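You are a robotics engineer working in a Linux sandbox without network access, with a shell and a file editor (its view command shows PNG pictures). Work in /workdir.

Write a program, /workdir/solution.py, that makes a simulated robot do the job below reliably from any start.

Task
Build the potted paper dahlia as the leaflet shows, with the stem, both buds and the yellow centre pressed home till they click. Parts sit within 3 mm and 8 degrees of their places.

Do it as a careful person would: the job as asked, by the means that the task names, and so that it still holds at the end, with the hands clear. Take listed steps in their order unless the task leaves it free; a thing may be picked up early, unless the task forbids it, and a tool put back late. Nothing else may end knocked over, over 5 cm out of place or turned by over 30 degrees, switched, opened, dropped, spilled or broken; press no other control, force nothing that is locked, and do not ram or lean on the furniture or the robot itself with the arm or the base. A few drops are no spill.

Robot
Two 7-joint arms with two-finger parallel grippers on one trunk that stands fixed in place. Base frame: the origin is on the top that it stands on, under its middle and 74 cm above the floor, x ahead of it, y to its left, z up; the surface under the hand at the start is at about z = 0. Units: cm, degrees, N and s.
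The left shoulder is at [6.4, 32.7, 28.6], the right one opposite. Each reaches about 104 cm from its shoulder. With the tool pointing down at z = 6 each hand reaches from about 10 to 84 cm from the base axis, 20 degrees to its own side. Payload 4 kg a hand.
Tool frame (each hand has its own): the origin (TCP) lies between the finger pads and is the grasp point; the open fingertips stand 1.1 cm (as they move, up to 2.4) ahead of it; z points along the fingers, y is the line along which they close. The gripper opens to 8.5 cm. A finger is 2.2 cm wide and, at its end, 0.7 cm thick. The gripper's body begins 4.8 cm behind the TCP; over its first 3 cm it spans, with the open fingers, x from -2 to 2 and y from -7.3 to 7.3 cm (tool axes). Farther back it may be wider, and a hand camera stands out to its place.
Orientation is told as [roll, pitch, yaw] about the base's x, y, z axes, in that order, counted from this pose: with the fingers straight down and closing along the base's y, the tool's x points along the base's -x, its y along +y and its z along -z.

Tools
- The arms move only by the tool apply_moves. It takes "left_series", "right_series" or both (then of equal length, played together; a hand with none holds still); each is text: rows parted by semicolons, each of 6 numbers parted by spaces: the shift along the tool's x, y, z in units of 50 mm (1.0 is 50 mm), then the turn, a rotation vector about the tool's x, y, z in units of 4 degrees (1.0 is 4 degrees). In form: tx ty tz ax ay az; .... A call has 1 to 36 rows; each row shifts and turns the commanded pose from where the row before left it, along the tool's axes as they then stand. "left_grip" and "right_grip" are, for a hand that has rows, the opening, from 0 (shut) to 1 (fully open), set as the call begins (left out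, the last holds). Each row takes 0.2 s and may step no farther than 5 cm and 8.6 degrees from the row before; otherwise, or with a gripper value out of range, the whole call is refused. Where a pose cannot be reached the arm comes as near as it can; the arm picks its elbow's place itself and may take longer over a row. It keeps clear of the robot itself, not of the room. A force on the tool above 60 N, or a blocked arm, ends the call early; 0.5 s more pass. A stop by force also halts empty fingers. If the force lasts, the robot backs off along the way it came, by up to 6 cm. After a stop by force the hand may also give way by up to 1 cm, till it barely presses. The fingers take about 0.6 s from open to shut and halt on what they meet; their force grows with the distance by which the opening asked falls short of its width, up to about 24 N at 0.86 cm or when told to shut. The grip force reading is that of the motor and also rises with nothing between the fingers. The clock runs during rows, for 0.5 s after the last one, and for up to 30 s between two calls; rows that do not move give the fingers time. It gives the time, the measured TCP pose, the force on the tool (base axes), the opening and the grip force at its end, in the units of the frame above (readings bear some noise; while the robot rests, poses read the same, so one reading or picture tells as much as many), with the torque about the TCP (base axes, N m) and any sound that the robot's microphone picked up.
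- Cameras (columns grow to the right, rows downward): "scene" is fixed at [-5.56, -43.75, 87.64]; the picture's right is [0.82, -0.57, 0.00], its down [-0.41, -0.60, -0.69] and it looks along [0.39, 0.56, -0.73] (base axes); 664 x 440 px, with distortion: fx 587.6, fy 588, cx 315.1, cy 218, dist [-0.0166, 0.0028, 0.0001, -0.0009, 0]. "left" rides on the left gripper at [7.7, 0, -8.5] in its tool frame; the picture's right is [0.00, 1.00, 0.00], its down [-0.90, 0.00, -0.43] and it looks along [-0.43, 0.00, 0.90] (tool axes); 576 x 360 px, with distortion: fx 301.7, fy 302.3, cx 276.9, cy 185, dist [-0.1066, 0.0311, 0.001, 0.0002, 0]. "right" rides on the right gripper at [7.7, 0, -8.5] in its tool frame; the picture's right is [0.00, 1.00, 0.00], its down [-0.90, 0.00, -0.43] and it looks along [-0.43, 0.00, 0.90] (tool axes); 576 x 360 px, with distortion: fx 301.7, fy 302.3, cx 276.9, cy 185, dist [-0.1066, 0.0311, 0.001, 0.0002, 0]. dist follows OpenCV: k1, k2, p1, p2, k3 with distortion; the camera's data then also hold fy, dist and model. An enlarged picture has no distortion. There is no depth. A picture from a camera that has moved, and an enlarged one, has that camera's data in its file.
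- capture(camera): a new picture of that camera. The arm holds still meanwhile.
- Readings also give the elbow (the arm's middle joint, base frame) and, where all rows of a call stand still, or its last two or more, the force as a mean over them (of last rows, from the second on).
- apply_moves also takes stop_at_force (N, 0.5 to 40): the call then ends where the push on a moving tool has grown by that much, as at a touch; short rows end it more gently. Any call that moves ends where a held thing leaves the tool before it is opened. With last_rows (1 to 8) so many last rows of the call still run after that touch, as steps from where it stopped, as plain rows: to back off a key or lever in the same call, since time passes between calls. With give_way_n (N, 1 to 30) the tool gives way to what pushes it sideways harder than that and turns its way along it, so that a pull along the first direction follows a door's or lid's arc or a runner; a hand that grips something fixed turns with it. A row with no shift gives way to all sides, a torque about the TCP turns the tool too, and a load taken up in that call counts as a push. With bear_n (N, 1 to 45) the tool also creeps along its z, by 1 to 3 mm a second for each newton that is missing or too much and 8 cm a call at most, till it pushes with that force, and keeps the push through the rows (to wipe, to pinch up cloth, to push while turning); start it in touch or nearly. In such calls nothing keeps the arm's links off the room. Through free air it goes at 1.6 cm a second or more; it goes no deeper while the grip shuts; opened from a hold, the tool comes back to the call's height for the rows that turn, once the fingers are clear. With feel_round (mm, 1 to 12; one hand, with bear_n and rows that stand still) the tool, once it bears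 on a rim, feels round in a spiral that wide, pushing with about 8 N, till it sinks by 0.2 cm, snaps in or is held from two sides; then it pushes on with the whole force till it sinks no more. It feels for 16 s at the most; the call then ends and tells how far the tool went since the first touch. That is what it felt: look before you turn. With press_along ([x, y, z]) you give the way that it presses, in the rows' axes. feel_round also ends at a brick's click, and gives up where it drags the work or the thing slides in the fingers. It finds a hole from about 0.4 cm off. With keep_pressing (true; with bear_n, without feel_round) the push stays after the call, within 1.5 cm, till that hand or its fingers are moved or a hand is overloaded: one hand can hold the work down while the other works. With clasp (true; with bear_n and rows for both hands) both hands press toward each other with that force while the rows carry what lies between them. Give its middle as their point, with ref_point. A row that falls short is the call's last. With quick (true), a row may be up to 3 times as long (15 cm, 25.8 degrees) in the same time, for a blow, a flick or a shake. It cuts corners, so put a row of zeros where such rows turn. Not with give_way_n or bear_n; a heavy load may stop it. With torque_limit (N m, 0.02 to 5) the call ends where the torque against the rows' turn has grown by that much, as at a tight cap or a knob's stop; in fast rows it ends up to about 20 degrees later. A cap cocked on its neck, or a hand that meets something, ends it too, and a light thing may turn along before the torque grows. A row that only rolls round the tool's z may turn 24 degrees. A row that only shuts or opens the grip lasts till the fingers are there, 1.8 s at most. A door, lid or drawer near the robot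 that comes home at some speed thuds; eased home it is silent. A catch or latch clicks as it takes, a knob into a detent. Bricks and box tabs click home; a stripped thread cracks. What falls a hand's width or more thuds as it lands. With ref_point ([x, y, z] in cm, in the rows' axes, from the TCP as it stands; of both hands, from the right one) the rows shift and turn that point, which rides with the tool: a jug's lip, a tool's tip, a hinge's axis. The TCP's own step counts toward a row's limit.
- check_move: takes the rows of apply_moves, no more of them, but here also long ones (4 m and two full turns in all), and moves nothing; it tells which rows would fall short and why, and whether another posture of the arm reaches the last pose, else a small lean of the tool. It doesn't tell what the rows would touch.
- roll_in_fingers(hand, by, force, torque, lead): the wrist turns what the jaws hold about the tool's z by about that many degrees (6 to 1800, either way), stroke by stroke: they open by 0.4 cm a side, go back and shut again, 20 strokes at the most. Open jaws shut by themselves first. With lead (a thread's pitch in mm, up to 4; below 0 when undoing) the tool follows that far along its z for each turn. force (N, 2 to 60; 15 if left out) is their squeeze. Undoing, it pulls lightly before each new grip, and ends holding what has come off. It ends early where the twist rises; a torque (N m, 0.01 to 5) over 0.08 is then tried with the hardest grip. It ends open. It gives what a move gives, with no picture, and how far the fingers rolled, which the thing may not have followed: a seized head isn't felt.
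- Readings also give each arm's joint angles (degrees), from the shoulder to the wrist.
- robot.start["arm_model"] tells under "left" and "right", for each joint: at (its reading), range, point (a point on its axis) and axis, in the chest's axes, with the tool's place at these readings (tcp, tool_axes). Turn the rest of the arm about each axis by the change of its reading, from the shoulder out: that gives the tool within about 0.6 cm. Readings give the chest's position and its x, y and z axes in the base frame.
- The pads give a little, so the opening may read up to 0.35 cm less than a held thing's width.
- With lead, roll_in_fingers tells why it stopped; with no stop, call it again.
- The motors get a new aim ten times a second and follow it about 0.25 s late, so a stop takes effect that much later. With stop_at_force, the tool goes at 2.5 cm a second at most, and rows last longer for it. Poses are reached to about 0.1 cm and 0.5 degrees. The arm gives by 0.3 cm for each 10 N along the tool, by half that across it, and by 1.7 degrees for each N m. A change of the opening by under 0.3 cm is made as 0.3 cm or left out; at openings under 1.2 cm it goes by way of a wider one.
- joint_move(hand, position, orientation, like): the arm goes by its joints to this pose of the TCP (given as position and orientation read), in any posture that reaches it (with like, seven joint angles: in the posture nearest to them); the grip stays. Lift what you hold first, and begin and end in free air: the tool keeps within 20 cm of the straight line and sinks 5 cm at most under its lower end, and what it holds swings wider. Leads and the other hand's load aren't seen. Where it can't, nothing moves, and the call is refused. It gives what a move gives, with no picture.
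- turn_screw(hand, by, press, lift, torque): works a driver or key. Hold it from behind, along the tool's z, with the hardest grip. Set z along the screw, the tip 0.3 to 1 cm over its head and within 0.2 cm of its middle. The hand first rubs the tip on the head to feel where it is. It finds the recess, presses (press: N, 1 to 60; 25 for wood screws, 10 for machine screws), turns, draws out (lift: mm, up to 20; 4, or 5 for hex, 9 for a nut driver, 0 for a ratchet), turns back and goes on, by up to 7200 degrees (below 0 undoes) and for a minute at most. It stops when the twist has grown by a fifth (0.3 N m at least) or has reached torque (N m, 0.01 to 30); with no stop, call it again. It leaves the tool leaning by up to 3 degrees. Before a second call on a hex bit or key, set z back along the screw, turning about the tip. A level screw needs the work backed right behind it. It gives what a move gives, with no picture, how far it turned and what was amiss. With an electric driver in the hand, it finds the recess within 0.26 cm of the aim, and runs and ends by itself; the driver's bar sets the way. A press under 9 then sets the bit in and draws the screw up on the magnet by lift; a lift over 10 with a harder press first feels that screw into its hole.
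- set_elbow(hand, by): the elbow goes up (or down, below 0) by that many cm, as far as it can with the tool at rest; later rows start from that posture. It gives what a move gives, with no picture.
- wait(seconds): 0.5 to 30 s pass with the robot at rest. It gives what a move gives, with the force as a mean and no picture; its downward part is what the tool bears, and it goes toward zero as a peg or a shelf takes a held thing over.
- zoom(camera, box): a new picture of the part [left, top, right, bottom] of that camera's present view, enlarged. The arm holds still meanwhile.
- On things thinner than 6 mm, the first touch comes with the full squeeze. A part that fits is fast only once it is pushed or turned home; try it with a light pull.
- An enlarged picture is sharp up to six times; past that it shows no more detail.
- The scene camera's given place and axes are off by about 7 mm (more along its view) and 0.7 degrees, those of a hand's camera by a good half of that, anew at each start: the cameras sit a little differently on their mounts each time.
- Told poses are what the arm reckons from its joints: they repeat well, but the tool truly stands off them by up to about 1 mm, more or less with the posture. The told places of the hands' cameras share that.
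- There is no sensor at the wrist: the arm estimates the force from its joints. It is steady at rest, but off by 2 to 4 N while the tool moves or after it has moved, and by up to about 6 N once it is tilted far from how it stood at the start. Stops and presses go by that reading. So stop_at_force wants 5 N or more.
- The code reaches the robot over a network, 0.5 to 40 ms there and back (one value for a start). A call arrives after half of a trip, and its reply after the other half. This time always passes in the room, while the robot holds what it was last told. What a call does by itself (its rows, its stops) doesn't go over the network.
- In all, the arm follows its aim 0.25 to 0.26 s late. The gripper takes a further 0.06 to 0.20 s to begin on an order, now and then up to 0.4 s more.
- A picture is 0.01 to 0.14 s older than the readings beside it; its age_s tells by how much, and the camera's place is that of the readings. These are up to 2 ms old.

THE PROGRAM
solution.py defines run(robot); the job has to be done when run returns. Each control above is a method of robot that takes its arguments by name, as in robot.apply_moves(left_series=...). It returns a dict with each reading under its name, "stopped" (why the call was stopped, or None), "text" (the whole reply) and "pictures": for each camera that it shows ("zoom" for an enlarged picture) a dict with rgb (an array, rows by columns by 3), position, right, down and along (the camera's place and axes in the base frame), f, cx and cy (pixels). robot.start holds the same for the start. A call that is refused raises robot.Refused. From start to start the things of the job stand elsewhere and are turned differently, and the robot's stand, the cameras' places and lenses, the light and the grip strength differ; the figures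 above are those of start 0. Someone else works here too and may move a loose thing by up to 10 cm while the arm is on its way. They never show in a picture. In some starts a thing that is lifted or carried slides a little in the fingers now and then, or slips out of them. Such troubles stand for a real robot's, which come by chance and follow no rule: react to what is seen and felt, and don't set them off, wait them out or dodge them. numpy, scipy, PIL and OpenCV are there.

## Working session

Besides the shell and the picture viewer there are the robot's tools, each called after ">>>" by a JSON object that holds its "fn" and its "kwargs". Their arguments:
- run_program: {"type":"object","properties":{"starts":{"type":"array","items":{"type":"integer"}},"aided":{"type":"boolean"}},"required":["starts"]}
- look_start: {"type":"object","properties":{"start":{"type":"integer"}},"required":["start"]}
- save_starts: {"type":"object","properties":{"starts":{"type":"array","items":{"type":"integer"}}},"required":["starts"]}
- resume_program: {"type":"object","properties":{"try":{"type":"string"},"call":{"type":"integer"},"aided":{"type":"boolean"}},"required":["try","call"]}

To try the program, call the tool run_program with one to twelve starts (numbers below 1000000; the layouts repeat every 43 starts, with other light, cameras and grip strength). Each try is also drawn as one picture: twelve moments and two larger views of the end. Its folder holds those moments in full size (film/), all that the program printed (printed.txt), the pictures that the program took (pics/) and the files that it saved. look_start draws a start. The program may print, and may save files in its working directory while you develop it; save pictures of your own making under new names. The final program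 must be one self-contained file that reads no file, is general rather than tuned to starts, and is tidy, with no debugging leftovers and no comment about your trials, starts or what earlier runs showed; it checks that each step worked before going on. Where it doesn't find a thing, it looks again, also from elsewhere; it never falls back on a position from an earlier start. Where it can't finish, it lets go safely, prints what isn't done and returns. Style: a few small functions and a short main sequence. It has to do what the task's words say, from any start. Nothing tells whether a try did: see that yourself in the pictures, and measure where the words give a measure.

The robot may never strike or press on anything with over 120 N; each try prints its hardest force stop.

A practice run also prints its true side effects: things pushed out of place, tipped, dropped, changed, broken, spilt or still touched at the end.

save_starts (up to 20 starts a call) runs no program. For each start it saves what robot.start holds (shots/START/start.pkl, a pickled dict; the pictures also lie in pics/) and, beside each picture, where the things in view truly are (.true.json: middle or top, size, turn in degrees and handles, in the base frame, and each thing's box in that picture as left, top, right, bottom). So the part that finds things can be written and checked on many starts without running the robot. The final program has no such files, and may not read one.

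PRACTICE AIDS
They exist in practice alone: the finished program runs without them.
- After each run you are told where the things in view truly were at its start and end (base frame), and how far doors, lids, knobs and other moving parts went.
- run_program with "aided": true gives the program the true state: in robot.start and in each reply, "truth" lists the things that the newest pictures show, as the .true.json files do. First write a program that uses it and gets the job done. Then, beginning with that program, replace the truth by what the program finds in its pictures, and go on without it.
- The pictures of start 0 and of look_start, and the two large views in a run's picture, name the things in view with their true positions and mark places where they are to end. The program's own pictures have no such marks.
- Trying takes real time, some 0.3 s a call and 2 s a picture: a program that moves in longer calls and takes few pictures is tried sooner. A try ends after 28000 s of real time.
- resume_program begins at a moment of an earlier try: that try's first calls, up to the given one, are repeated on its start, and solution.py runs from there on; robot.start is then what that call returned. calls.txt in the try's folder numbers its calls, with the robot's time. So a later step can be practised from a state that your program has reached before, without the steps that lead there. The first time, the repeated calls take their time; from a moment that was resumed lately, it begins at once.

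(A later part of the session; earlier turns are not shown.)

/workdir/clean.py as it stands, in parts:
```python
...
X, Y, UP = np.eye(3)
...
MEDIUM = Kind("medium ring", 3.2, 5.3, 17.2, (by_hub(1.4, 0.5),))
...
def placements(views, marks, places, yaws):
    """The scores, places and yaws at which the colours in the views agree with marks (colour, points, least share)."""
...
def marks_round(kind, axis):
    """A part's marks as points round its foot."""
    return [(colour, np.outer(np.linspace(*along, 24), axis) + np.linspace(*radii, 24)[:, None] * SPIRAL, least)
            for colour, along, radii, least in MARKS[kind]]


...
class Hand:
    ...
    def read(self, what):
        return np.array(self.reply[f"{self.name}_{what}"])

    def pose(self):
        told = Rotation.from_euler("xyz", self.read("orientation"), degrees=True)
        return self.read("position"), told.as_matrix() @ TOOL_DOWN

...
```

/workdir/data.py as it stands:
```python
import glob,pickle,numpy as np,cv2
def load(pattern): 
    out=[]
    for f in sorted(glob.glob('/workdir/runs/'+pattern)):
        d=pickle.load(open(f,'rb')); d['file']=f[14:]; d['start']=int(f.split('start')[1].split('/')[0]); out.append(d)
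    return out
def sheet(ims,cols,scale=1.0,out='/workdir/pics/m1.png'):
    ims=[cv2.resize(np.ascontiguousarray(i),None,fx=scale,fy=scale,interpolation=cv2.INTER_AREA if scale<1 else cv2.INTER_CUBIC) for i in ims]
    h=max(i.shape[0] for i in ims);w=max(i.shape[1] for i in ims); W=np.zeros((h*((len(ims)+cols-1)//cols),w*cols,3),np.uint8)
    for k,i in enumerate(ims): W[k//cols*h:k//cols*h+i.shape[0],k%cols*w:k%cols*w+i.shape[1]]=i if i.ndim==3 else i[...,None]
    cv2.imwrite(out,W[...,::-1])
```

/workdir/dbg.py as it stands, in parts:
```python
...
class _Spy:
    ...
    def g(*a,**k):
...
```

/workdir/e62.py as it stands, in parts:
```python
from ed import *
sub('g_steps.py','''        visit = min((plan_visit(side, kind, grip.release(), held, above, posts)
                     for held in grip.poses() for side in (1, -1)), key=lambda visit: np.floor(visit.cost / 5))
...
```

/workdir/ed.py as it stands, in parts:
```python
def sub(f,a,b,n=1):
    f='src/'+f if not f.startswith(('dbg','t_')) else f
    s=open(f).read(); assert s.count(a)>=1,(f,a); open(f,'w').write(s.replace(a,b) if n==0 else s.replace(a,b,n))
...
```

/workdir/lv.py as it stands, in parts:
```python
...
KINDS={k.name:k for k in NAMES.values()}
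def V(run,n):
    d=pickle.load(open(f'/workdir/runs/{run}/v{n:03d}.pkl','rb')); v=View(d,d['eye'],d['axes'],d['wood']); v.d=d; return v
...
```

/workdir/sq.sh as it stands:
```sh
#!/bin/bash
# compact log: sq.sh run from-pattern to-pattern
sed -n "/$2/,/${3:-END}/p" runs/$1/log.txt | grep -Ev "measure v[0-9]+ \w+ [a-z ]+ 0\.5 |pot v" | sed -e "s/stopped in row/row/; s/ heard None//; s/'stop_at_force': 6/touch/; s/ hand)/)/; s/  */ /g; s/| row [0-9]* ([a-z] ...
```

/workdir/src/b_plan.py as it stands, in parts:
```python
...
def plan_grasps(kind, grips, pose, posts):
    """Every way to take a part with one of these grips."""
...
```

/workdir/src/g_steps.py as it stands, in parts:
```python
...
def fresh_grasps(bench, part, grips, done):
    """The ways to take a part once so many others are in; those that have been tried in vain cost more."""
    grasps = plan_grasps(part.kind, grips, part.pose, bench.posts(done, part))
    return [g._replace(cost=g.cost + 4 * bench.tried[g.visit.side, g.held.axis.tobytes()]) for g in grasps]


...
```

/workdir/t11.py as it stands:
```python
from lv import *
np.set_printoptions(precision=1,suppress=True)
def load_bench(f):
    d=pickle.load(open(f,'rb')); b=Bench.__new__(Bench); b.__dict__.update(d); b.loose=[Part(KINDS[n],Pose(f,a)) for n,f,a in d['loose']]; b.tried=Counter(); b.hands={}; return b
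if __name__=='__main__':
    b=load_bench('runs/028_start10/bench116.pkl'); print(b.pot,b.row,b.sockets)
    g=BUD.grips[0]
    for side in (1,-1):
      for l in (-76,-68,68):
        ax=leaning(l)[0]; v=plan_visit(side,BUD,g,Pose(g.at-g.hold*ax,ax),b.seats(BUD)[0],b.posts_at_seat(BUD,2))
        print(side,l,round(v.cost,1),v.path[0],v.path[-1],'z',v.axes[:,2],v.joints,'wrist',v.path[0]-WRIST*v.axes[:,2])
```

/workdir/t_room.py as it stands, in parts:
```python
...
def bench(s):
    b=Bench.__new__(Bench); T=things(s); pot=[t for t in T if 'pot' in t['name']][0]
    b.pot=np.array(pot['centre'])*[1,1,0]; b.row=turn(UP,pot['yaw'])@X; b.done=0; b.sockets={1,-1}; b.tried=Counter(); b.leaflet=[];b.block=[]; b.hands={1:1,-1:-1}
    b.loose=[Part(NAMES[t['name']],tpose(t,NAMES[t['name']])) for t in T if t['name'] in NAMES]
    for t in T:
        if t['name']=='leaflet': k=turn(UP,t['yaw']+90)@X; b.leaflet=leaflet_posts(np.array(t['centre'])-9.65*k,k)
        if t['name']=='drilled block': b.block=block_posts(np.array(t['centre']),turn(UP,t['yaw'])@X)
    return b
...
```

>>> {"fn": "run_program", "kwargs": {"starts": [4352,4312,4313,4314,4315,4316,4317,4318,4319,4320,4321,4322]}}

```text
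start 4352: the program ran to its end; ended at 628 s after 316 calls; force stops 0; side effects: none; picture: runs/065_start4352/film.png
truly, at the start (base frame, cm): plaster-filled pot middle [14.8, 20.1, 3.8], turned -83.0 degrees; leaf ring middle [29.3, 52.9, 0.7], turned -116.0 degrees; large petal ring middle [22.2, -17.3, 1.3], turned 133.0 degrees; medium petal ring middle [34.2, 25.9, 1.6], turned 135.0 degrees; small petal ring middle [44.9, 8.0, 1.6], turned -49.0 degrees; dahlia stem middle [41.5, -15.6, 8.6], turned -89.0 degrees; dahlia bud middle [17.2, 5.7, 0.8], turned -139.0 degrees; dahlia bud middle [47.7, -4.8, 0.8], turned -27.0 degrees; dahlia centre middle [53.1, 18.9, 1.0], turned 11.0 degrees; leaflet middle [67.8, 12.0, 13.3], turned -88.0 degrees; drilled block middle [41.5, -15.6, 1.4], turned -89.0 degrees; ribbon reel middle [63.5, 61.5, 1.1], turned -90.0 degrees
truly, at the end (base frame, cm): plaster-filled pot middle [14.8, 20.1, 3.8], turned -83.0 degrees; leaf ring middle [15.1, 20.4, 15.2], turned 56.0 degrees; large petal ring middle [14.9, 20.2, 17.2], turned 98.0 degrees; medium petal ring middle [14.9, 20.2, 18.8], turned 70.0 degrees; small petal ring middle [14.8, 20.1, 20.2], turned -81.0 degrees; dahlia stem middle [14.8, 20.1, 13.3], turned 46.0 degrees; dahlia bud middle [15.2, 17.2, 8.8], turned -28.0 degrees; dahlia centre middle [14.8, 20.1, 21.5], turned -48.0 degrees
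the medium ring slipped out of the fingers

start 4312: the program ran to its end; ended at 664 s after 349 calls; force stops 0; side effects: none; picture: runs/065_start4312/film.png
truly, at the start (base frame, cm): plaster-filled pot middle [25.5, 24.0, 3.8], turned -129.0 degrees; leaf ring middle [52.7, 47.7, 0.7], turned -83.0 degrees; large petal ring middle [16.6, -17.1, 1.3], turned -118.0 degrees; medium petal ring middle [46.4, 29.7, 1.6], turned 12.0 degrees; small petal ring middle [49.9, 9.0, 1.6], turned -102.0 degrees; dahlia stem middle [43.0, -6.1, 8.6], turned -58.0 degrees; dahlia bud middle [41.5, 17.6, 0.8], turned 139.0 degrees; dahlia bud middle [37.4, -5.4, 0.8], turned 40.0 degrees; dahlia centre middle [13.0, 1.1, 1.0], turned -11.0 degrees; drilled block middle [43.0, -6.1, 1.4], turned -58.0 degrees; leaflet middle [67.3, 15.3, 13.3], turned -93.0 degrees; ribbon reel middle [63.5, 61.5, 1.1], turned -90.0 degrees; crepe fold middle [72.0, 60.0, 1.8], turned -89.0 degrees
truly, at the end (base frame, cm): plaster-filled pot middle [25.5, 24.0, 3.8], turned -129.0 degrees; leaf ring middle [25.8, 23.7, 15.2], turned -53.0 degrees; large petal ring middle [25.5, 23.9, 17.2], turned -126.0 degrees; medium petal ring middle [25.7, 24.0, 18.8], turned 18.0 degrees; small petal ring middle [25.6, 24.0, 20.2], turned -176.0 degrees; dahlia stem middle [25.5, 24.0, 13.3], turned -13.0 degrees; dahlia bud middle [27.4, 26.3, 8.8], turned 88.0 degrees; dahlia bud middle [23.6, 21.7, 8.8], turned -105.0 degrees; dahlia centre middle [25.5, 24.0, 21.5], turned -12.0 degrees
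the centre is no longer where it was

start 4313: the program ran to its end; ended at 1254 s after 528 calls; force stops 1, the hardest at 60 N; side effects: none; picture: runs/065_start4313/film.png
truly, at the start (base frame, cm): plaster-filled pot middle [33.9, 5.0, 3.8], turned -84.0 degrees; leaf ring middle [37.3, 32.9, 0.7], turned 68.0 degrees; large petal ring middle [22.9, -14.2, 1.3], turned -82.0 degrees; medium petal ring middle [49.6, 3.2, 1.6], turned 87.0 degrees; small petal ring middle [11.8, 13.3, 1.6], turned 41.0 degrees; dahlia stem middle [44.9, -21.1, 8.6], turned -65.0 degrees; dahlia bud middle [48.3, 16.8, 0.8], turned 51.0 degrees; dahlia bud middle [36.6, -34.2, 0.8], turned 169.0 degrees; dahlia centre middle [23.3, 12.7, 1.0], turned 53.0 degrees; drilled block middle [44.9, -21.1, 1.4], turned -65.0 degrees; leaflet middle [66.6, 5.1, 13.3], turned -89.0 degrees
truly, at the end (base frame, cm): plaster-filled pot middle [34.0, 4.8, 3.8], turned -84.0 degrees; leaf ring middle [34.1, 5.2, 15.2], turned 75.0 degrees; large petal ring middle [34.1, 4.9, 17.2], turned 31.0 degrees; medium petal ring middle [38.6, 4.9, 19.1], turned 157.0 degrees; small petal ring middle [34.0, 4.9, 19.1], turned 112.0 degrees; dahlia stem middle [34.0, 4.8, 13.3], turned -66.0 degrees; dahlia bud middle [33.7, 7.8, 8.8], turned 55.0 degrees; dahlia centre middle [34.0, 4.8, 21.5], turned -179.0 degrees
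the medium ring slipped out of the fingers
no hand can bring the medium ring to its place
no hand can bring the medium ring to its place
no hand can bring the medium ring to its place
no hand can bring the medium ring to its place
no hand can bring the medium ring to its place
no hand can bring the medium ring to its place

start 4314: the program ran to its end; ended at 571 s after 304 calls; force stops 0; side effects: none; picture: runs/065_start4314/film.png
truly, at the start (base frame, cm): plaster-filled pot middle [17.6, 11.2, 3.8], turned 11.0 degrees; leaf ring middle [29.5, 48.1, 0.7], turned -1.0 degrees; large petal ring middle [19.2, -15.8, 1.3], turned -156.0 degrees; medium petal ring middle [25.5, 28.5, 1.6], turned -141.0 degrees; small petal ring middle [43.4, 33.8, 1.6], turned 167.0 degrees; dahlia stem middle [37.0, -13.3, 8.6], turned -102.0 degrees; dahlia bud middle [50.5, -19.4, 0.8], turned 6.0 degrees; dahlia bud middle [51.9, -11.9, 0.8], turned 28.0 degrees; dahlia centre middle [28.8, 7.9, 1.0], turned -37.0 degrees; drilled block middle [37.0, -13.3, 1.4], turned -102.0 degrees; leaflet middle [66.0, 16.0, 13.3], turned -93.0 degrees; dye tub middle [74.0, -21.0, 2.7], turned -80.0 degrees; dye tub middle [72.0, -26.5, 2.7], turned -115.0 degrees; ribbon reel middle [63.5, 61.5, 1.1], turned -90.0 degrees
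truly, at the end (base frame, cm): plaster-filled pot middle [17.6, 11.2, 3.8], turned 11.0 degrees; leaf ring middle [17.6, 10.8, 15.2], turned -91.0 degrees; large petal ring middle [17.7, 11.1, 17.2], turned -36.0 degrees; medium petal ring middle [17.5, 11.1, 18.8], turned -141.0 degrees; small petal ring middle [17.6, 11.2, 20.2], turned -72.0 degrees; dahlia stem middle [17.6, 11.2, 13.3], turned -42.0 degrees; dahlia bud middle [14.6, 10.6, 8.8], turned -123.0 degrees; dahlia centre middle [17.6, 11.2, 21.5], turned 68.0 degrees

start 4315: the program ran to its end; ended at 706 s after 354 calls; force stops 0; side effects: none; picture: runs/065_start4315/film.png
truly, at the start (base frame, cm): plaster-filled pot middle [27.5, -9.6, 3.8], turned -38.0 degrees; leaf ring middle [33.0, 12.4, 0.7], turned 177.0 degrees; large petal ring middle [14.3, -57.6, 1.3], turned 66.0 degrees; medium petal ring middle [44.8, -6.9, 1.6], turned 80.0 degrees; small petal ring middle [31.8, -22.7, 1.6], turned 107.0 degrees; dahlia stem middle [46.0, -49.2, 8.6], turned -79.0 degrees; dahlia bud middle [23.6, -41.0, 0.8], turned -159.0 degrees; dahlia bud middle [46.3, -34.5, 0.8], turned 120.0 degrees; dahlia centre middle [36.4, -54.8, 1.0], turned -88.0 degrees; drilled block middle [46.0, -49.2, 1.4], turned -79.0 degrees; leaflet middle [66.2, -26.2, 13.3], turned -91.0 degrees
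truly, at the end (base frame, cm): plaster-filled pot middle [27.7, -9.5, 3.8], turned -38.0 degrees; leaf ring middle [27.8, -9.9, 15.2], turned -66.0 degrees; large petal ring middle [27.6, -9.5, 17.2], turned 148.0 degrees; medium petal ring middle [27.6, -9.6, 18.8], turned -128.0 degrees; small petal ring middle [27.6, -9.6, 20.2], turned -34.0 degrees; dahlia stem middle [27.7, -9.5, 13.3], turned -15.0 degrees; dahlia bud middle [25.3, -7.7, 8.8], turned -172.0 degrees; dahlia bud middle [30.0, -11.4, 8.8], turned -83.0 degrees; dahlia centre middle [27.7, -9.5, 21.5], turned -54.0 degrees
the stem slipped out of the fingers

start 4316: the program ran to its end; ended at 545 s after 287 calls; force stops 0; side effects: none; picture: runs/065_start4316/film.png
truly, at the start (base frame, cm): plaster-filled pot middle [34.3, -1.4, 3.8], turned 100.0 degrees; leaf ring middle [26.5, 34.8, 0.7], turned -99.0 degrees; large petal ring middle [14.6, -15.9, 1.3], turned 2.0 degrees; medium petal ring middle [42.1, 16.2, 1.6], turned 174.0 degrees; small petal ring middle [49.5, -9.4, 1.6], turned -172.0 degrees; dahlia stem middle [35.1, -24.3, 8.6], turned -92.0 degrees; dahlia bud middle [30.6, 12.1, 0.8], turned -119.0 degrees; dahlia bud middle [50.5, -20.6, 0.8], turned -45.0 degrees; dahlia centre middle [22.3, 6.1, 1.0], turned 21.0 degrees; leaflet middle [65.8, 7.6, 13.3], turned -92.0 degrees; drilled block middle [35.1, -24.3, 1.4], turned -92.0 degrees
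truly, at the end (base frame, cm): plaster-filled pot middle [34.3, -1.4, 3.8], turned 100.0 degrees; leaf ring middle [34.2, -1.8, 15.2], turned -101.0 degrees; large petal ring middle [34.2, -1.3, 17.2], turned 122.0 degrees; medium petal ring middle [34.2, -1.4, 18.8], turned 174.0 degrees; small petal ring middle [34.3, -1.4, 20.2], turned -36.0 degrees; dahlia stem middle [34.3, -1.4, 13.3], turned -138.0 degrees; dahlia bud middle [34.8, -4.4, 8.8], turned -74.0 degrees; dahlia bud middle [33.7, 1.6, 8.8], turned 76.0 degrees; dahlia centre middle [34.3, -1.4, 21.5], turned -62.0 degrees

start 4317: the program ran to its end; ended at 559 s after 292 calls; force stops 0; side effects: none; picture: runs/065_start4317/film.png
truly, at the start (base frame, cm): plaster-filled pot middle [43.1, -1.6, 3.8], turned 127.0 degrees; leaf ring middle [27.1, 38.8, 0.7], turned 21.0 degrees; large petal ring middle [14.3, -6.9, 1.3], turned 97.0 degrees; medium petal ring middle [44.0, 15.4, 1.6], turned -83.0 degrees; small petal ring middle [26.5, 6.5, 1.6], turned -138.0 degrees; dahlia stem middle [41.5, -28.2, 8.6], turned -93.0 degrees; dahlia bud middle [51.4, -23.1, 0.8], turned -14.0 degrees; dahlia bud middle [33.4, -34.2, 0.8], turned 9.0 degrees; dahlia centre middle [30.6, 16.1, 1.0], turned -126.0 degrees; drilled block middle [41.5, -28.2, 1.4], turned -93.0 degrees; leaflet middle [67.3, 1.4, 13.3], turned -87.0 degrees
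truly, at the end (base frame, cm): plaster-filled pot middle [43.1, -1.6, 3.8], turned 127.0 degrees; leaf ring middle [43.4, -1.4, 15.2], turned 21.0 degrees; large petal ring middle [43.0, -1.6, 17.2], turned -176.0 degrees; medium petal ring middle [43.1, -1.5, 18.8], turned 120.0 degrees; small petal ring middle [43.1, -1.6, 20.2], turned -85.0 degrees; dahlia stem middle [43.1, -1.6, 13.3], turned -138.0 degrees; dahlia bud middle [41.3, 0.8, 8.8], turned 141.0 degrees; dahlia bud middle [44.9, -4.0, 8.8], turned -62.0 degrees; dahlia centre middle [43.1, -1.6, 21.5], turned 76.0 degrees

start 4318: the program ran to its end; ended at 548 s after 296 calls; force stops 0; side effects: none; picture: runs/065_start4318/film.png
truly, at the start (base frame, cm): plaster-filled pot middle [32.7, 8.1, 3.8], turned 80.0 degrees; leaf ring middle [43.0, 40.2, 0.7], turned 1.0 degrees; large petal ring middle [19.7, -13.6, 1.3], turned -68.0 degrees; medium petal ring middle [23.0, 29.4, 1.6], turned -8.0 degrees; small petal ring middle [18.8, 17.6, 1.6], turned -15.0 degrees; dahlia stem middle [43.7, -14.5, 8.6], turned -82.0 degrees; dahlia bud middle [48.9, 16.8, 0.8], turned 28.0 degrees; dahlia bud middle [47.7, 10.6, 0.8], turned 147.0 degrees; dahlia centre middle [32.0, 28.3, 1.0], turned 76.0 degrees; drilled block middle [43.7, -14.5, 1.4], turned -82.0 degrees; leaflet middle [69.0, 11.8, 13.3], turned -91.0 degrees; ribbon reel middle [63.5, 61.5, 1.1], turned -90.0 degrees
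truly, at the end (base frame, cm): plaster-filled pot middle [32.7, 8.1, 3.8], turned 80.0 degrees; leaf ring middle [32.6, 8.4, 15.2], turned 113.0 degrees; large petal ring middle [32.8, 8.1, 17.2], turned 51.0 degrees; medium petal ring middle [32.7, 8.2, 18.8], turned 112.0 degrees; small petal ring middle [32.7, 8.0, 20.2], turned 15.0 degrees; dahlia stem middle [32.7, 8.1, 13.3], turned -38.0 degrees; dahlia bud middle [33.2, 11.0, 8.8], turned 43.0 degrees; dahlia bud middle [32.2, 5.1, 8.8], turned -58.0 degrees; dahlia centre middle [32.7, 8.1, 21.5], turned -73.0 degrees

start 4319: the program ran to its end; ended at 566 s after 290 calls; force stops 0; side effects: none; picture: runs/065_start4319/film.png
truly, at the start (base frame, cm): plaster-filled pot middle [32.6, 9.3, 3.8], turned 79.0 degrees; leaf ring middle [23.8, 32.4, 0.7], turned 47.0 degrees; large petal ring middle [26.5, -18.8, 1.3], turned -89.0 degrees; medium petal ring middle [47.4, 23.3, 1.6], turned -5.0 degrees; small petal ring middle [20.7, 7.3, 1.6], turned 53.0 degrees; dahlia stem middle [41.8, -25.3, 8.6], turned -104.0 degrees; dahlia bud middle [18.3, -1.6, 0.8], turned 14.0 degrees; dahlia bud middle [41.6, -7.1, 0.8], turned -17.0 degrees; dahlia centre middle [48.3, -4.6, 1.0], turned 146.0 degrees; drilled block middle [41.8, -25.3, 1.4], turned -104.0 degrees; leaflet middle [65.9, -5.5, 13.3], turned -92.0 degrees; dye tub middle [74.0, -31.0, 2.7], turned -80.0 degrees
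truly, at the end (base frame, cm): plaster-filled pot middle [32.6, 9.3, 3.8], turned 79.0 degrees; leaf ring middle [32.8, 9.5, 15.2], turned 52.0 degrees; large petal ring middle [32.7, 9.3, 17.2], turned 23.0 degrees; medium petal ring middle [32.7, 9.3, 18.8], turned -15.0 degrees; small petal ring middle [32.6, 9.3, 20.2], turned 152.0 degrees; dahlia stem middle [32.6, 9.3, 13.3], turned -105.0 degrees; dahlia bud middle [32.1, 6.3, 8.8], turned -47.0 degrees; dahlia centre middle [32.6, 9.3, 21.5], turned -58.0 degrees

start 4320: the program ran to its end; ended at 621 s after 305 calls; force stops 0; side effects: none; picture: runs/065_start4320/film.png
truly, at the start (base frame, cm): plaster-filled pot middle [35.4, 3.6, 3.8], turned 33.0 degrees; leaf ring middle [39.6, 28.0, 0.7], turned -152.0 degrees; large petal ring middle [24.7, -30.4, 1.3], turned 12.0 degrees; medium petal ring middle [10.0, 14.0, 1.6], turned 134.0 degrees; small petal ring middle [49.6, -5.9, 1.6], turned 128.0 degrees; dahlia stem middle [41.8, -31.8, 8.6], turned -107.0 degrees; dahlia bud middle [49.5, -25.4, 0.8], turned 21.0 degrees; dahlia bud middle [50.5, -16.4, 0.8], turned 6.0 degrees; dahlia centre middle [23.7, -16.3, 1.0], turned 141.0 degrees; drilled block middle [41.8, -31.8, 1.4], turned -107.0 degrees; leaflet middle [67.9, 1.8, 13.3], turned -88.0 degrees; dye tub middle [72.0, -46.5, 2.7], turned -115.0 degrees; dye tub middle [74.0, -41.0, 2.7], turned -80.0 degrees; plaster tub middle [73.0, -58.0, 4.0], turned -90.0 degrees
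truly, at the end (base frame, cm): plaster-filled pot middle [35.4, 3.6, 3.8], turned 33.0 degrees; leaf ring middle [35.7, 3.4, 15.2], turned -33.0 degrees; large petal ring middle [35.3, 3.7, 17.2], turned 133.0 degrees; medium petal ring middle [35.4, 3.7, 18.8], turned 133.0 degrees; small petal ring middle [35.4, 3.6, 20.2], turned -82.0 degrees; dahlia stem middle [35.4, 3.6, 13.3], turned -48.0 degrees; dahlia bud middle [32.9, 2.0, 8.8], turned -135.0 degrees; dahlia bud middle [37.9, 5.2, 8.8], turned 57.0 degrees; dahlia centre middle [35.4, 3.6, 21.5], turned 54.0 degrees

start 4321: the program ran to its end; ended at 589 s after 283 calls; force stops 0; side effects: none; picture: runs/065_start4321/film.png
truly, at the start (base frame, cm): plaster-filled pot middle [29.8, 14.4, 3.8], turned -80.0 degrees; leaf ring middle [7.9, 48.1, 0.7], turned 97.0 degrees; large petal ring middle [20.3, -9.5, 1.3], turned -166.0 degrees; medium petal ring middle [25.9, 37.2, 1.6], turned 93.0 degrees; small petal ring middle [17.3, 20.9, 1.6], turned -138.0 degrees; dahlia stem middle [39.0, -7.6, 8.6], turned -90.0 degrees; dahlia bud middle [45.7, 14.5, 0.8], turned 104.0 degrees; dahlia bud middle [27.8, 3.3, 0.8], turned -52.0 degrees; dahlia centre middle [40.6, 8.3, 1.0], turned 99.0 degrees; drilled block middle [39.0, -7.6, 1.4], turned -90.0 degrees; leaflet middle [63.1, 21.9, 13.3], turned -84.0 degrees; dye tub middle [69.0, -16.0, 2.7], turned -80.0 degrees; dye tub middle [67.0, -21.5, 2.7], turned -115.0 degrees; plaster tub middle [68.0, -33.0, 4.0], turned -90.0 degrees
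truly, at the end (base frame, cm): plaster-filled pot middle [29.8, 14.3, 3.8], turned -80.0 degrees; leaf ring middle [29.8, 14.0, 15.2], turned -87.0 degrees; large petal ring middle [29.7, 14.4, 17.2], turned 130.0 degrees; medium petal ring middle [29.8, 14.4, 18.8], turned 111.0 degrees; small petal ring middle [29.8, 14.4, 20.2], turned -152.0 degrees; dahlia stem middle [29.8, 14.3, 13.3], turned -15.0 degrees; dahlia bud middle [30.3, 11.4, 8.8], turned -37.0 degrees; dahlia bud middle [29.3, 17.3, 8.8], turned 60.0 degrees; dahlia centre middle [29.8, 14.3, 21.5], turned -66.0 degrees

start 4322: the program ran to its end; ended at 626 s after 328 calls; force stops 0; side effects: none; picture: runs/065_start4322/film.png
truly, at the start (base frame, cm): plaster-filled pot middle [27.5, -0.1, 3.8], turned 176.0 degrees; leaf ring middle [32.2, 47.9, 0.7], turned -130.0 degrees; large petal ring middle [27.9, -20.8, 1.3], turned -143.0 degrees; medium petal ring middle [37.5, 25.4, 1.6], turned 172.0 degrees; small petal ring middle [18.7, 15.7, 1.6], turned -35.0 degrees; dahlia stem middle [46.8, -16.1, 8.6], turned -85.0 degrees; dahlia bud middle [42.3, -27.4, 0.8], turned -78.0 degrees; dahlia bud middle [51.5, -5.7, 0.8], turned 37.0 degrees; dahlia centre middle [13.7, 0.1, 1.0], turned 11.0 degrees; drilled block middle [46.8, -16.1, 1.4], turned -85.0 degrees; dye tub middle [72.0, -31.5, 2.7], turned -115.0 degrees; plaster tub middle [73.0, -43.0, 4.0], turned -90.0 degrees; dye tub middle [74.0, -26.0, 2.7], turned -80.0 degrees; dye tub middle [67.0, -53.0, 2.7], turned -70.0 degrees; leaflet middle [69.5, 2.2, 13.3], turned -94.0 degrees
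truly, at the end (base frame, cm): plaster-filled pot middle [27.5, -0.1, 3.8], turned 176.0 degrees; leaf ring middle [27.1, -0.1, 15.2], turned 170.0 degrees; large petal ring middle [27.6, -0.3, 17.2], turned -22.0 degrees; medium petal ring middle [27.4, -0.2, 18.8], turned 167.0 degrees; small petal ring middle [27.5, -0.1, 20.2], turned -34.0 degrees; dahlia stem middle [27.5, -0.1, 13.3], turned -160.0 degrees; dahlia bud middle [24.5, 0.1, 8.8], turned -169.0 degrees; dahlia bud middle [30.5, -0.4, 8.8], turned -28.0 degrees; dahlia centre middle [27.5, -0.1, 21.5], turned -21.0 degrees
```

```bash
cd /workdir; ./sq.sh 065_start4313 "TAKE medium" END | head -100
```

```text
[197 386] TAKE medium ring -1 cost 0.5 width 1.8 lean -0 (49.7 2.6 3.3)
[201 414] measure v62 right medium ring 0.3 q 0.43 mid (49.61 3.12 1.63) tilt 0 az -180
[203 416] measure v63 right medium ring 0.15 q 0.41 mid (49.62 3.14 1.67) tilt 0 az -180
[206 421] right {touch} (49.66 3.17 3.44) F (1 -1 0) gap 2.35 
[208 423] shut gap 1.76 force 36.6 at (49.70 3.22 3.41) F (1 -0 3)
[211 426] grip v64 medium ring q 0.39 F 36.3 gap 1.76 at (-0.13 0.00 1.94) lean (-1.6 -0.1) tilt 1
[213 432] carried cost 0.0 (34.0 4.9 20.5)
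[221 440] seat v66 q 0.37 (33.99 4.90 17.20) moved (0.02 0.07 0.00) 
[222 440] grip v67 medium ring q 0.38 F 34.0 gap 1.67 at (-0.13 0.00 1.94) lean (-1.5 0.3) tilt 0
[224 442] right {touch} (34.02 4.99 25.19) F (1 -1 -1) gap 0.4 | row 1 (right): the held thing left the tool
[224 442] TROUBLE enter the medium ring slipped out of the fingers
[231 458] fallen v69 medium ring q 0.00 mid (37.85 4.54 17.37) tilt 168 az -9
[240 475] fallen v74 medium ring q 0.00 mid (39.07 4.70 6.65) tilt 146 az 97
[246 502] measure v76 left medium ring 0.2 q 0.14 mid (34.04 5.25 18.68) tilt 0 az -180
[247 504] IN PLACE None
[250 513] fallen v78 medium ring q 0.00 mid (37.86 4.51 17.35) tilt 168 az -10
[256 527] fallen v81 medium ring q 0.00 mid (38.76 4.57 6.66) tilt 139 az 88
[262 548] fallen v84 medium ring q 0.46 mid (38.35 3.47 17.81) tilt 12 az 169
[262 548] TROUBLE build_in no hand can bring the medium ring to its place
[266 569] fallen v86 medium ring q 0.00 mid (37.80 4.54 17.44) tilt 167 az -11
[274 585] fallen v91 medium ring q 0.00 mid (38.71 4.55 7.02) tilt 143 az 88
[279 598] measure v93 right medium ring 0.2 q 0.09 mid (34.22 4.96 19.02) tilt 0 az -180
[280 600] IN PLACE None
[284 612] fallen v95 medium ring q 0.00 mid (37.86 4.54 17.40) tilt 167 az -10
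[290 626] fallen v98 medium ring q 0.00 mid (38.28 3.77 13.03) tilt 141 az 92
[296 647] fallen v101 medium ring q 0.47 mid (38.38 3.68 17.98) tilt 13 az 166
[296 647] TROUBLE build_in no hand can bring the medium ring to its place
[300 669] fallen v103 medium ring q 0.00 mid (37.78 4.48 17.58) tilt 167 az -7
[308 686] fallen v108 medium ring q 0.00 mid (39.34 5.32 0.78) tilt 141 az 88
[314 702] measure v110 left medium ring 0.2 q 0.32 mid (33.81 4.51 18.81) tilt 0 az -180
[316 703] IN PLACE None
[319 707] fallen v113 medium ring q 0.00 mid (37.93 4.58 17.14) tilt 169 az -11
[325 721] fallen v116 medium ring q 0.00 mid (39.28 5.00 3.79) tilt 143 az 96
[331 742] fallen v119 medium ring q 0.47 mid (38.36 3.71 17.92) tilt 13 az 168
[331 742] TROUBLE build_in no hand can bring the medium ring to its place
[335 764] fallen v121 medium ring q 0.00 mid (37.83 4.55 17.41) tilt 168 az -14
[343 780] fallen v126 medium ring q 0.00 mid (39.01 4.62 6.81) tilt 145 az 97
[348 793] measure v128 right medium ring 0.2 q 0.13 mid (34.07 5.21 18.99) tilt 0 az -180
[349 795] IN PLACE None
[353 807] fallen v130 medium ring q 0.00 mid (37.87 4.53 17.40) tilt 168 az -8
[359 821] fallen v133 medium ring q 0.00 mid (39.18 4.54 9.50) tilt 177 az 117
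[365 842] fallen v136 medium ring q 0.46 mid (38.37 3.54 17.77) tilt 12 az 169
[365 842] TROUBLE build_in no hand can bring the medium ring to its place
[369 863] fallen v138 medium ring q 0.00 mid (37.83 4.58 17.43) tilt 168 az -12
[377 880] fallen v143 medium ring q 0.00 mid (38.76 4.62 6.66) tilt 142 az 88
[383 906] measure v145 left medium ring 0.2 q 0.17 mid (34.02 5.39 18.68) tilt 0 az -180
[384 908] IN PLACE None
[387 917] fallen v147 medium ring q 0.00 mid (37.88 4.56 17.22) tilt 168 az -13
[393 931] fallen v150 medium ring q 0.00 mid (39.27 4.90 4.06) tilt 139 az 96
[399 952] fallen v153 medium ring q 0.46 mid (38.35 3.84 18.04) tilt 12 az 168
[399 952] TROUBLE build_in no hand can bring the medium ring to its place
[403 974] fallen v155 medium ring q 0.00 mid (37.78 4.55 17.47) tilt 167 az -9
[411 990] fallen v160 medium ring q 0.00 mid (39.26 5.47 0.42) tilt 145 az 82
[416 1003] measure v162 right medium ring 0.2 q 0.33 mid (33.62 5.12 18.48) tilt 0 az -180
[418 1005] IN PLACE None
[422 1016] fallen v165 medium ring q 0.00 mid (37.80 4.50 17.44) tilt 167 az -11
[428 1030] fallen v168 medium ring q 0.00 mid (38.64 4.11 9.93) tilt 141 az 94
[434 1051] fallen v171 medium ring q 0.48 mid (38.34 3.69 17.97) tilt 13 az 168
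[434 1051] TROUBLE build_in no hand can bring the medium ring to its place
[438 1073] fallen v173 medium ring q 0.00 mid (37.84 4.54 17.33) tilt 168 az -10
[446 1090] fallen v178 medium ring q 0.00 mid (39.53 5.38 0.71) tilt 143 az 98
[452 1106] measure v180 left medium ring 0.2 q 0.30 mid (33.88 4.58 18.95) tilt 0 az -180
[454 1108] IN PLACE Pose(foot=array([33.87716248, 4.57677722, 17.35303448]), axis=array([0., 0., 1.]))
[454 1108] TAKE small ring -1 cost 0.0 width 4.95 lean -0 (11.8 13.0 3.3)
[458 1124] measure v182 right small ring 0.3 q 0.40 mid (11.78 13.40 1.62) tilt 0 az -180
[460 1125] measure v183 right small ring 0.15 q 0.38 mid (11.79 13.40 1.66) tilt 0 az -180
[465 1132] squeezed gap 4.84 force 12.5
[468 1136] grip v184 small ring q 0.36 F 12.0 gap 4.84 at (0.08 -0.03 1.80) lean (1.5 -0.6) tilt 2
[470 1144] carried cost 0.0 (34.0 4.9 21.8)
[478 1155] seat v186 q 0.22 (33.94 4.89 18.60) moved (-0.05 -0.02 0.00) 
[479 1155] grip v187 small ring q 0.38 F 11.0 gap 4.8 at (0.01 -0.07 1.89) lean (-0.5 1.5) tilt 3
[481 1160] right {touch} (34.06 4.96 24.40) F (-0 -1 0) gap 4.8 
[490 1171] seat v189 q 0.22 (33.95 4.87 18.60) moved (0.01 -0.02 0.00) 
[491 1171] grip v190 small ring q 0.38 F 10.6 gap 4.8 at (-0.06 -0.07 1.98) lean (-2.0 1.2) tilt 1
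[493 1178] entered (0.15 0.05 -0.09)
[496 1182] TAKE centre 1 cost 10.0 width 2.2 lean -62 (22.2 10.7 2.6)
[500 1197] measure v191 left centre 0.3 q 0.47 mid (23.11 12.45 1.04) tilt 84 az 53
[502 1198] measure v192 left centre 0.15 q 0.42 mid (23.16 12.51 1.02) tilt 84 az 53
[506 1203] shut gap 2.24 force 42.1 at (21.96 10.91 2.65) F (-3 0 4)
[509 1207] grip v193 centre q 0.30 F 42.2 gap 2.16 at (-0.58 0.04 1.92) lean (-62.4 -9.9) tilt 85
[510 1207] REFUSED joint_move it found no way there; nothing moved left (33 4 39) (89 15 0 105 57 91 -114)
[513 1218] carried cost 0.0 (32.6 4.3 23.6)
[516 1222] seat v194 q 0.24 (33.72 4.62 20.00) moved (-0.23 -0.24 0.00) 
[517 1222] grip v195 centre q 0.30 F 41.4 gap 2.16 at (-0.60 0.02 1.96) lean (-62.6 -10.3) tilt 0
[519 1227] entered (0.11 0.10 0.15)
[523 1234] left {touch} (33.02 3.98 24.97) F (-1 -0 4) gap 0.0 
[524 1236] left {'bear_n': 18} (33.09 4.00 24.74) F (1 -0 18) gap 0.0 heard snap | None
[528 1254] END real 1747 cpu 177 pictures 195
```

View /workdir/runs/065_start4313/film.png

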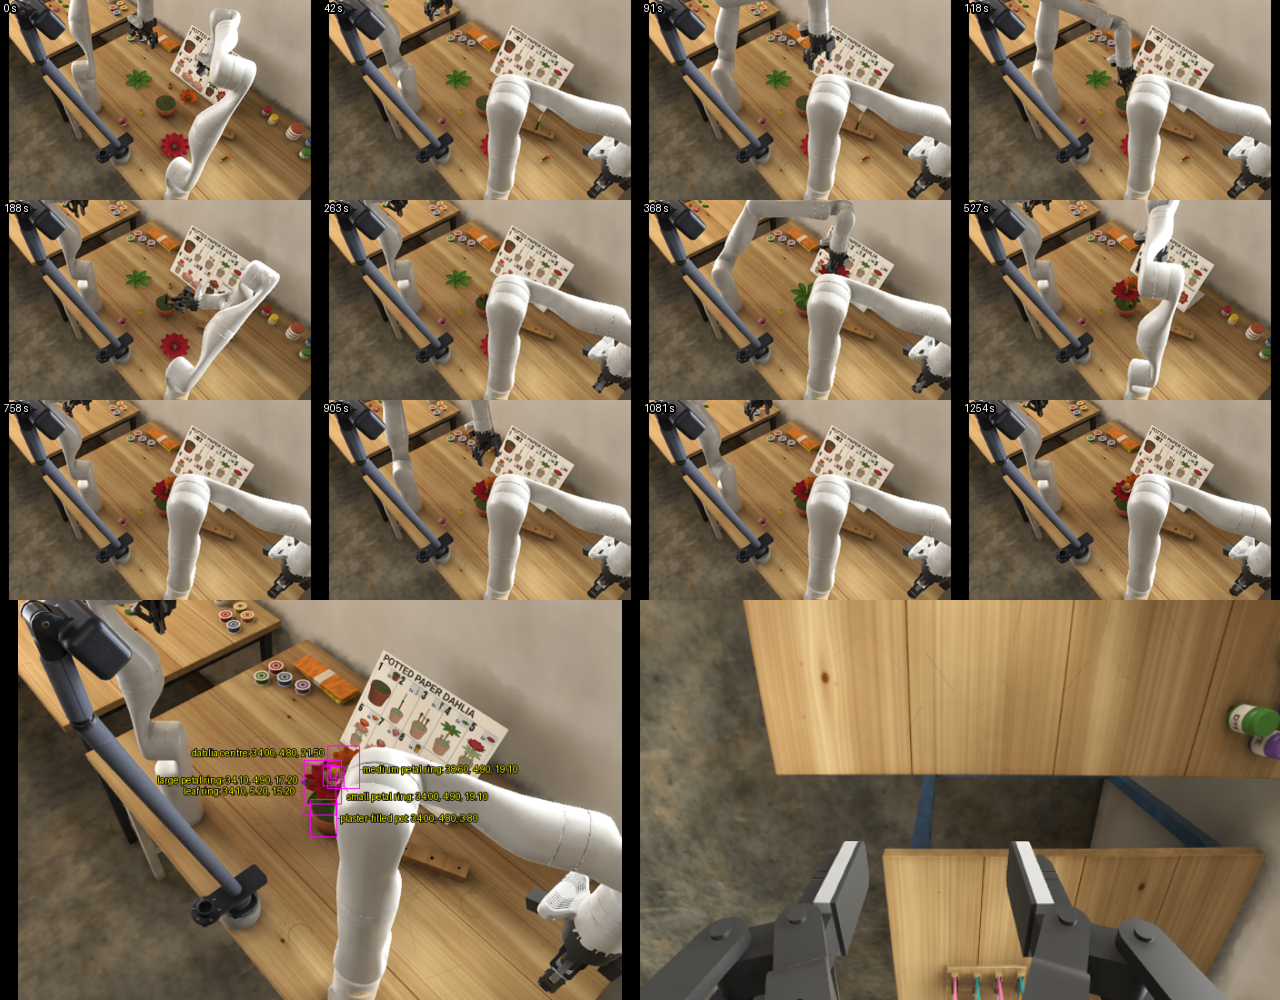

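```bash
cd /workdir && cat mkres.py; echo ------; cat x10.py; echo -----; grep -H "IN PLACE Pose" runs/*/log.txt | cut -c1-150; cat lv.py
```

```text
"""mkres.py bench.pkl [extra.py] [K=V ...]: solution.py that goes on from a saved bench"""
import sys,pickle,numpy as np
d=pickle.load(open(sys.argv[1],'rb'))
src=open('clean.py').read()+open('dbg.py').read()
src+=f'''
def resumed(robot):
    b=Bench(robot); b.done={d['done']}; b.pot=np.array({d['pot'].tolist()}); b.row=np.array({d['row'].tolist()}); b.sockets={d['sockets'] or 'set()'}
    b.leaflet={[tuple(round(float(x),2) for x in p) for p in d['leaflet']]}; b.block={[tuple(round(float(x),2) for x in p) for p in d['block']]}
    b.suspects=set(k for k in RINGS if k in ORDER[:b.done+1]); b.tried['x']=1
    return b
def _run(robot):
    bench=resumed(robot); clear_hands(bench); bench.survey()
    for kind in ORDER[bench.done:bench.done+COUNT]:
        ok=persist(bench,kind); _log('EXP RESULT',kind.name,ok)
        if not ok: break
    withdraw(bench)
COUNT=1
'''
for a in sys.argv[2:]: src+='\n'+(open(a).read() if a.endswith('.py') else a)+'\n'
open('solution.py','w').write(src)
------
_drop={}; _rng=None
_enter=enter
def drop_it(hand,seat):
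    kind=hand.load.kind
    mode=_rng.choice(3,p=[.4,.45,.15]); d=turn(UP,_rng.uniform(0,360))@X
    position,axes=tool_pose(hand.aim[1],hand.load.held,seat); position=position+(DOWEL_TOP-kind.seat)*UP
    off,h=[(_rng.uniform(0.2,2.5),_rng.uniform(2.5,10)),(_rng.uniform(2.5,12),_rng.uniform(3,6)),(_rng.uniform(4,18),14)][mode]
    hand.move(position+max(h,6)*UP,axes)
    hand.follow(position+h*UP+off*d,axes,3.5)
    hand.load=None
    hand.follow(hand.aim[0]+d*(0 if mode==0 else _rng.choice([-5,5]))+.01*UP,axes,1.7,gap=hand.read('finger_gap')+.6); hand.aim=hand.pose()
    _log('EXP dropped',kind.name,f'off {off:.1f} h {h:.1f}')
def enter(bench,hand,seat):
    kind=hand.load.kind
    if _drop.get(kind):
        _drop[kind]-=1; drop_it(hand,seat)
        raise Trouble('dropped on purpose')
    return _enter(bench,hand,seat)
def _run(robot):
    global _rng
    _rng=np.random.default_rng(int(abs(robot.start['right_position'][0]*100+robot.start['left_position'][0]*1000))+SEED)
    _drop.update({LEAF:_rng.random()<.5,LARGE:_rng.random()<.6,MEDIUM:1,SMALL:_rng.random()<.6}); _drop.update({k:int(v) for k,v in _drop.items()})
    bench=Bench(robot)
    for kind in ORDER[:7]:
        ok=persist(bench,kind); _log('EXP RESULT',kind.name,ok)
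        if not ok: break
    withdraw(bench)
SEED=0
-----
runs/040_start1/log.txt:[288  523] IN PLACE Pose(foot=array([30.4718802 , -3.08325652,  5.84611526]), axis=array([0., 0., 1.]))
runs/040_start1/log.txt:[382  739] IN PLACE Pose(foot=array([28.82361343, -5.34266239, 14.86741297]), axis=array([0., 0., 1.]))
runs/040_start1/log.txt:[560 1085] IN PLACE Pose(foot=array([28.81544098, -5.61987887, 20.13536375]), axis=array([0., 0., 1.]))
runs/040_start2/log.txt:[225  345] IN PLACE Pose(foot=array([16.67321611, 15.03596722,  5.66256834]), axis=array([0., 0., 1.]))
runs/040_start2/log.txt:[291  464] IN PLACE Pose(foot=array([17.27949625, 17.82711857,  5.72044678]), axis=array([0., 0., 1.]))
runs/040_start2/log.txt:[600 1100] IN PLACE Pose(foot=array([16.66720076, 14.94365073, 20.20990649]), axis=array([0., 0., 1.]))
runs/040_start20/log.txt:[212  320] IN PLACE Pose(foot=array([35.51720203,  3.4922738 ,  5.63949742]), axis=array([0., 0., 1.]))
runs/040_start20/log.txt:[279  433] IN PLACE Pose(foot=array([37.89096351,  5.19526906,  5.79126996]), axis=array([0., 0., 1.]))
runs/040_start20/log.txt:[501  893] IN PLACE Pose(foot=array([35.55047395,  3.83363292, 18.99293101]), axis=array([0., 0., 1.]))
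runs/040_start4/log.txt:[350  651] IN PLACE Pose(foot=array([35.32712284, 11.23171449, 16.13745407]), axis=array([0., 0., 1.]))
runs/040_start4/log.txt:[400  778] IN PLACE Pose(foot=array([35.33201791, 11.20076066, 17.5058313 ]), axis=array([0., 0., 1.]))
runs/040_start4/log.txt:[491  974] IN PLACE Pose(foot=array([35.30171872, 11.00278977, 20.13256827]), axis=array([0., 0., 1.]))
runs/065_start4313/log.txt:[454 1108] IN PLACE Pose(foot=array([33.87716248,  4.57677722, 17.35303448]), axis=array([0., 0., 1.]))
"""live-run helpers"""
import pickle,glob,sys,numpy as np,cv2
from data import sheet
from clean import *
import clean as c
NAMES={'dahlia stem':STEM,'dahlia bud':BUD,'leaf ring':LEAF,'large petal ring':LARGE,'medium petal ring':MEDIUM,'small petal ring':SMALL,'dahlia centre':CENTRE,'plaster-filled pot':POT}
KINDS={k.name:k for k in NAMES.values()}
def V(run,n):
    d=pickle.load(open(f'/workdir/runs/{run}/v{n:03d}.pkl','rb')); v=View(d,d['eye'],d['axes'],d['wood']); v.d=d; return v
def fits(run):
    out=[]
    with open(f'/workdir/runs/{run}/fits.pkl','rb') as f:
        while True:
            try: out.append(pickle.load(f))
            except EOFError: return out
def draw(v,P=None,col=(0,255,255),gamma=.75,label=None,im=None):
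    if im is None: im=(255*np.clip(v.rgb/255,0,1)**gamma).astype(np.uint8).copy()
    if P is not None:
        for u in v.pixels(P):
            if np.abs(u).max()<5000: cv2.circle(im,tuple(int(x) for x in np.round(u*16)),20,col,-1,cv2.LINE_AA,4)
    if label: cv2.putText(im,label,(4,16),0,.55,(255,255,255),2); cv2.putText(im,label,(4,16),0,.55,(0,0,0),1)
    return im
def show(items,cols=3,scale=.75):
    ims=[]
    for run,n in items:
        v=V(run,n); F=[f for f in fits(run) if n in f['views']]; P=None
        if F: f=max(F,key=lambda f:f['match']); P=round_edges(Shape(*f['shape']),Pose(*f['pose']),v.eye)[0]
        ims.append(draw(v,P,label=f'{run[4:]} v{n}'))
    sheet(ims,cols,scale)
if __name__=='__main__':
    it=[];run=None
    for a in sys.argv[1:]:
        if 'start' in a: run=a
        else: it.append((run,int(a)))
    show(it)
```

```bash
cd /workdir && python3 lv.py 065_start4313 69 84 76 180 181 93
```

```text
(no output)
```

View /workdir/pics/m1.png

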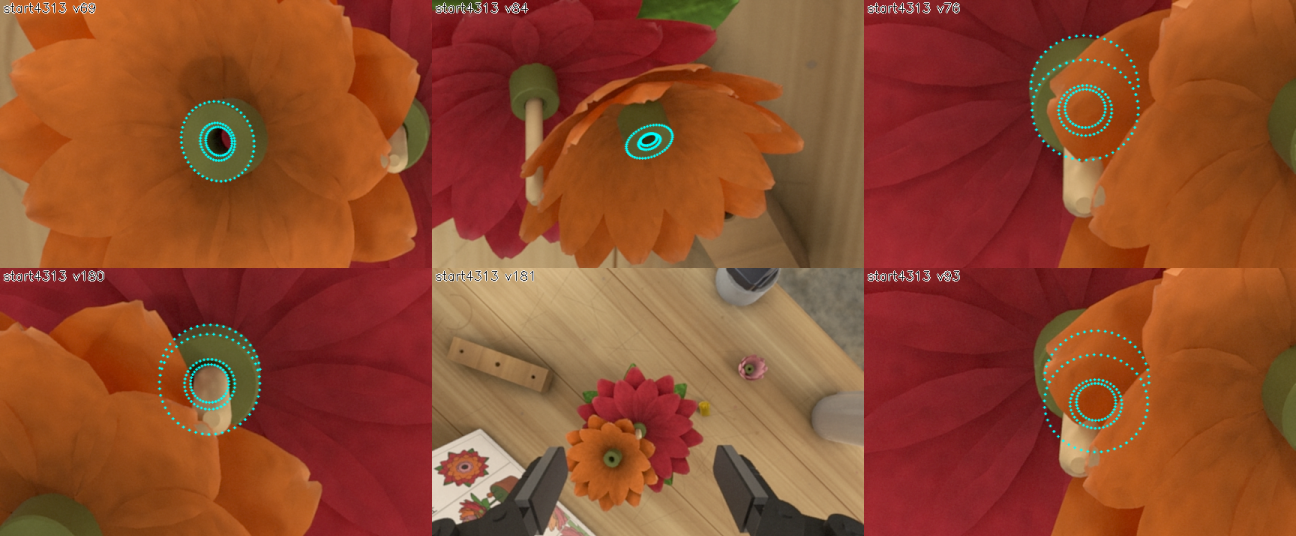

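```bash
cd /workdir && cat > t52.py <<'E'
from t11 import *
import re
for run in ('040_start1','040_start2','040_start20','040_start4','065_start4313'):
    L=open(f'runs/{run}/log.txt').read().split('\n')
    for i,l in enumerate(L):
        m=re.search(r'measure v(\d+) \w+ ([a-z ]+) 0.2 q ([\d.]+) mid \((\S+) (\S+) (\S+)\)',l)
        if m and float(m[3])>.22:
            k=KINDS[m[2]]; v=V(run,int(m[1])+1); foot=np.array([float(x) for x in m.groups()[3:]])-k.length/2*UP
            print(run,m[1],k.name,m[3],placements([v],marks_round(k,UP)[:1],foot[None],[0])[0].round(2).tolist())
b=load_bench('runs/065_start4313/bench262.pkl'); p=[p for p in b.loose if p.kind is MEDIUM][0]; print(p.pose)
posts=b.posts(b.done,p)
for name,P in (('all',posts),('no rings',[q for q in posts if q[3]<10])):
    print(name,[(g.visit.side,round(g.cost,1)) for g in plan_grasps(MEDIUM,MEDIUM.grips,p.pose,P)])
E
python3 t52.py
```

```text
040_start1 121 bud 0.42 [0.71]
040_start1 146 leaf ring 0.32 [0.83]
040_start1 192 centre 0.32 [0.99]
040_start2 140 stem 0.44 [0.8]
040_start2 162 bud 0.48 [0.81]
040_start2 247 centre 0.28 [1.0]
040_start20 127 stem 0.41 [0.86]
040_start20 152 bud 0.46 [0.86]
040_start20 216 small ring 0.34 [0.98]
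040_start4 125 large ring 0.34 [0.96]
040_start4 139 medium ring 0.32 [0.93]
040_start4 160 centre 0.39 [0.99]
065_start4313 110 medium ring 0.32 []
065_start4313 162 medium ring 0.33 []
065_start4313 180 medium ring 0.30 [0.41]
Pose(foot=array([38. ,  3.5, 16.2]), axis=array([ 0.2, -0. ,  1. ]))
all []
no rings [(1, np.float64(6.5)), (1, np.float64(4.0)), (1, np.float64(5.2)), (1, np.float64(6.4)), (1, np.float64(7.7)), (1, np.float64(9.3)), (-1, np.float64(5.1)), (-1, np.float64(4.0)), (-1, np.float64(5.2)), (-1, np.float64(6.4)), (-1, np.float64(7.6)), (-1, np.float64(8.8))]
```

```bash
cd /workdir && cat > e63.py <<'E'
from ed import *
sub('g_steps.py','''    grasps = plan_grasps(part.kind, grips, part.pose, bench.posts(done, part))
''','''    posts = bench.posts(done, part)
    if part.pose.foot[2] > 10:  # it has fallen onto the petals, so they are not in the way
        posts = [post for post in posts if post[3] < 10]
    grasps = plan_grasps(part.kind, grips, part.pose, posts)
''')
E
python3 e63.py; cat t36.py; grep -H "slipped out" runs/0{41,42,48,52,63,65}_*/log.txt | cut -c6-120; ls -d runs/0{41,42,48,52,63,65}_* | wc -l
```

```text
import re,glob,numpy as np
for run in sorted(glob.glob('runs/04[128]_*'))+sorted(glob.glob('runs/050_*')):
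    prev=None; out=[]
    for l in open(run+'/log.txt'):
        if 'TAKE' in l: prev=None; k=re.search(r'TAKE ([a-z ]+) -?1',l)[1]; t0=float(l[5:9])
        m=re.search(r'grip v(\d+) ([a-z ]+) q (\S+) F (\S+) gap (\S+) at \((\S+) (\S+) (\S+)\) lean \((\S+) (\S+)\)',l)
        if m:
            p=np.array([float(m[i]) for i in (6,7,8)])
            if prev is not None and np.linalg.norm(p-prev)>0.22: out.append(f'{m[2]} slid {np.round(p-prev,2)}')
            if prev is None and m[2]=='stem' and abs(p[2])>.3 and abs(p[2]-1.85)>.3: out.append(f'stem first {p}')
            prev=p
        if 'left the tool' in l: out.append(f'{k} LEFT at z {re.search(r"[(]\S+ \S+ (\S+)[)]",l)[1]}')
        if 'does not lie' in l: out.append(k+' not lie')
    if out: print(run[5:],'; '.join(out))
041_start1036/log.txt:[297  573] TROUBLE sight_seat the medium ring slipped out of the fingers
041_start1068/log.txt:[ 58   89] TROUBLE take the centre slipped out of the fingers
042_start2065/log.txt:[267  531] TROUBLE carry the medium ring slipped out of the fingers
042_start2097/log.txt:[280  471] TROUBLE carry the small ring slipped out of the fingers
048_start3036/log.txt:[247  481] TROUBLE sight_seat the medium ring slipped out of the fingers
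052_start2097/log.txt:[ 96  136] TROUBLE carry the bud slipped out of the fingers
052_start3036/log.txt:[169  304] TROUBLE take the leaf ring slipped out of the fingers
063_start4301/log.txt:[252  525] TROUBLE take the medium ring slipped out of the fingers
063_start4309/log.txt:[ 68  109] TROUBLE carry the stem slipped out of the fingers
065_start4313/log.txt:[224  442] TROUBLE enter the medium ring slipped out of the fingers
065_start4315/log.txt:[ 60  108] TROUBLE carry the stem slipped out of the fingers
065_start4352/log.txt:[212  422] TROUBLE carry the medium ring slipped out of the fingers
66
```

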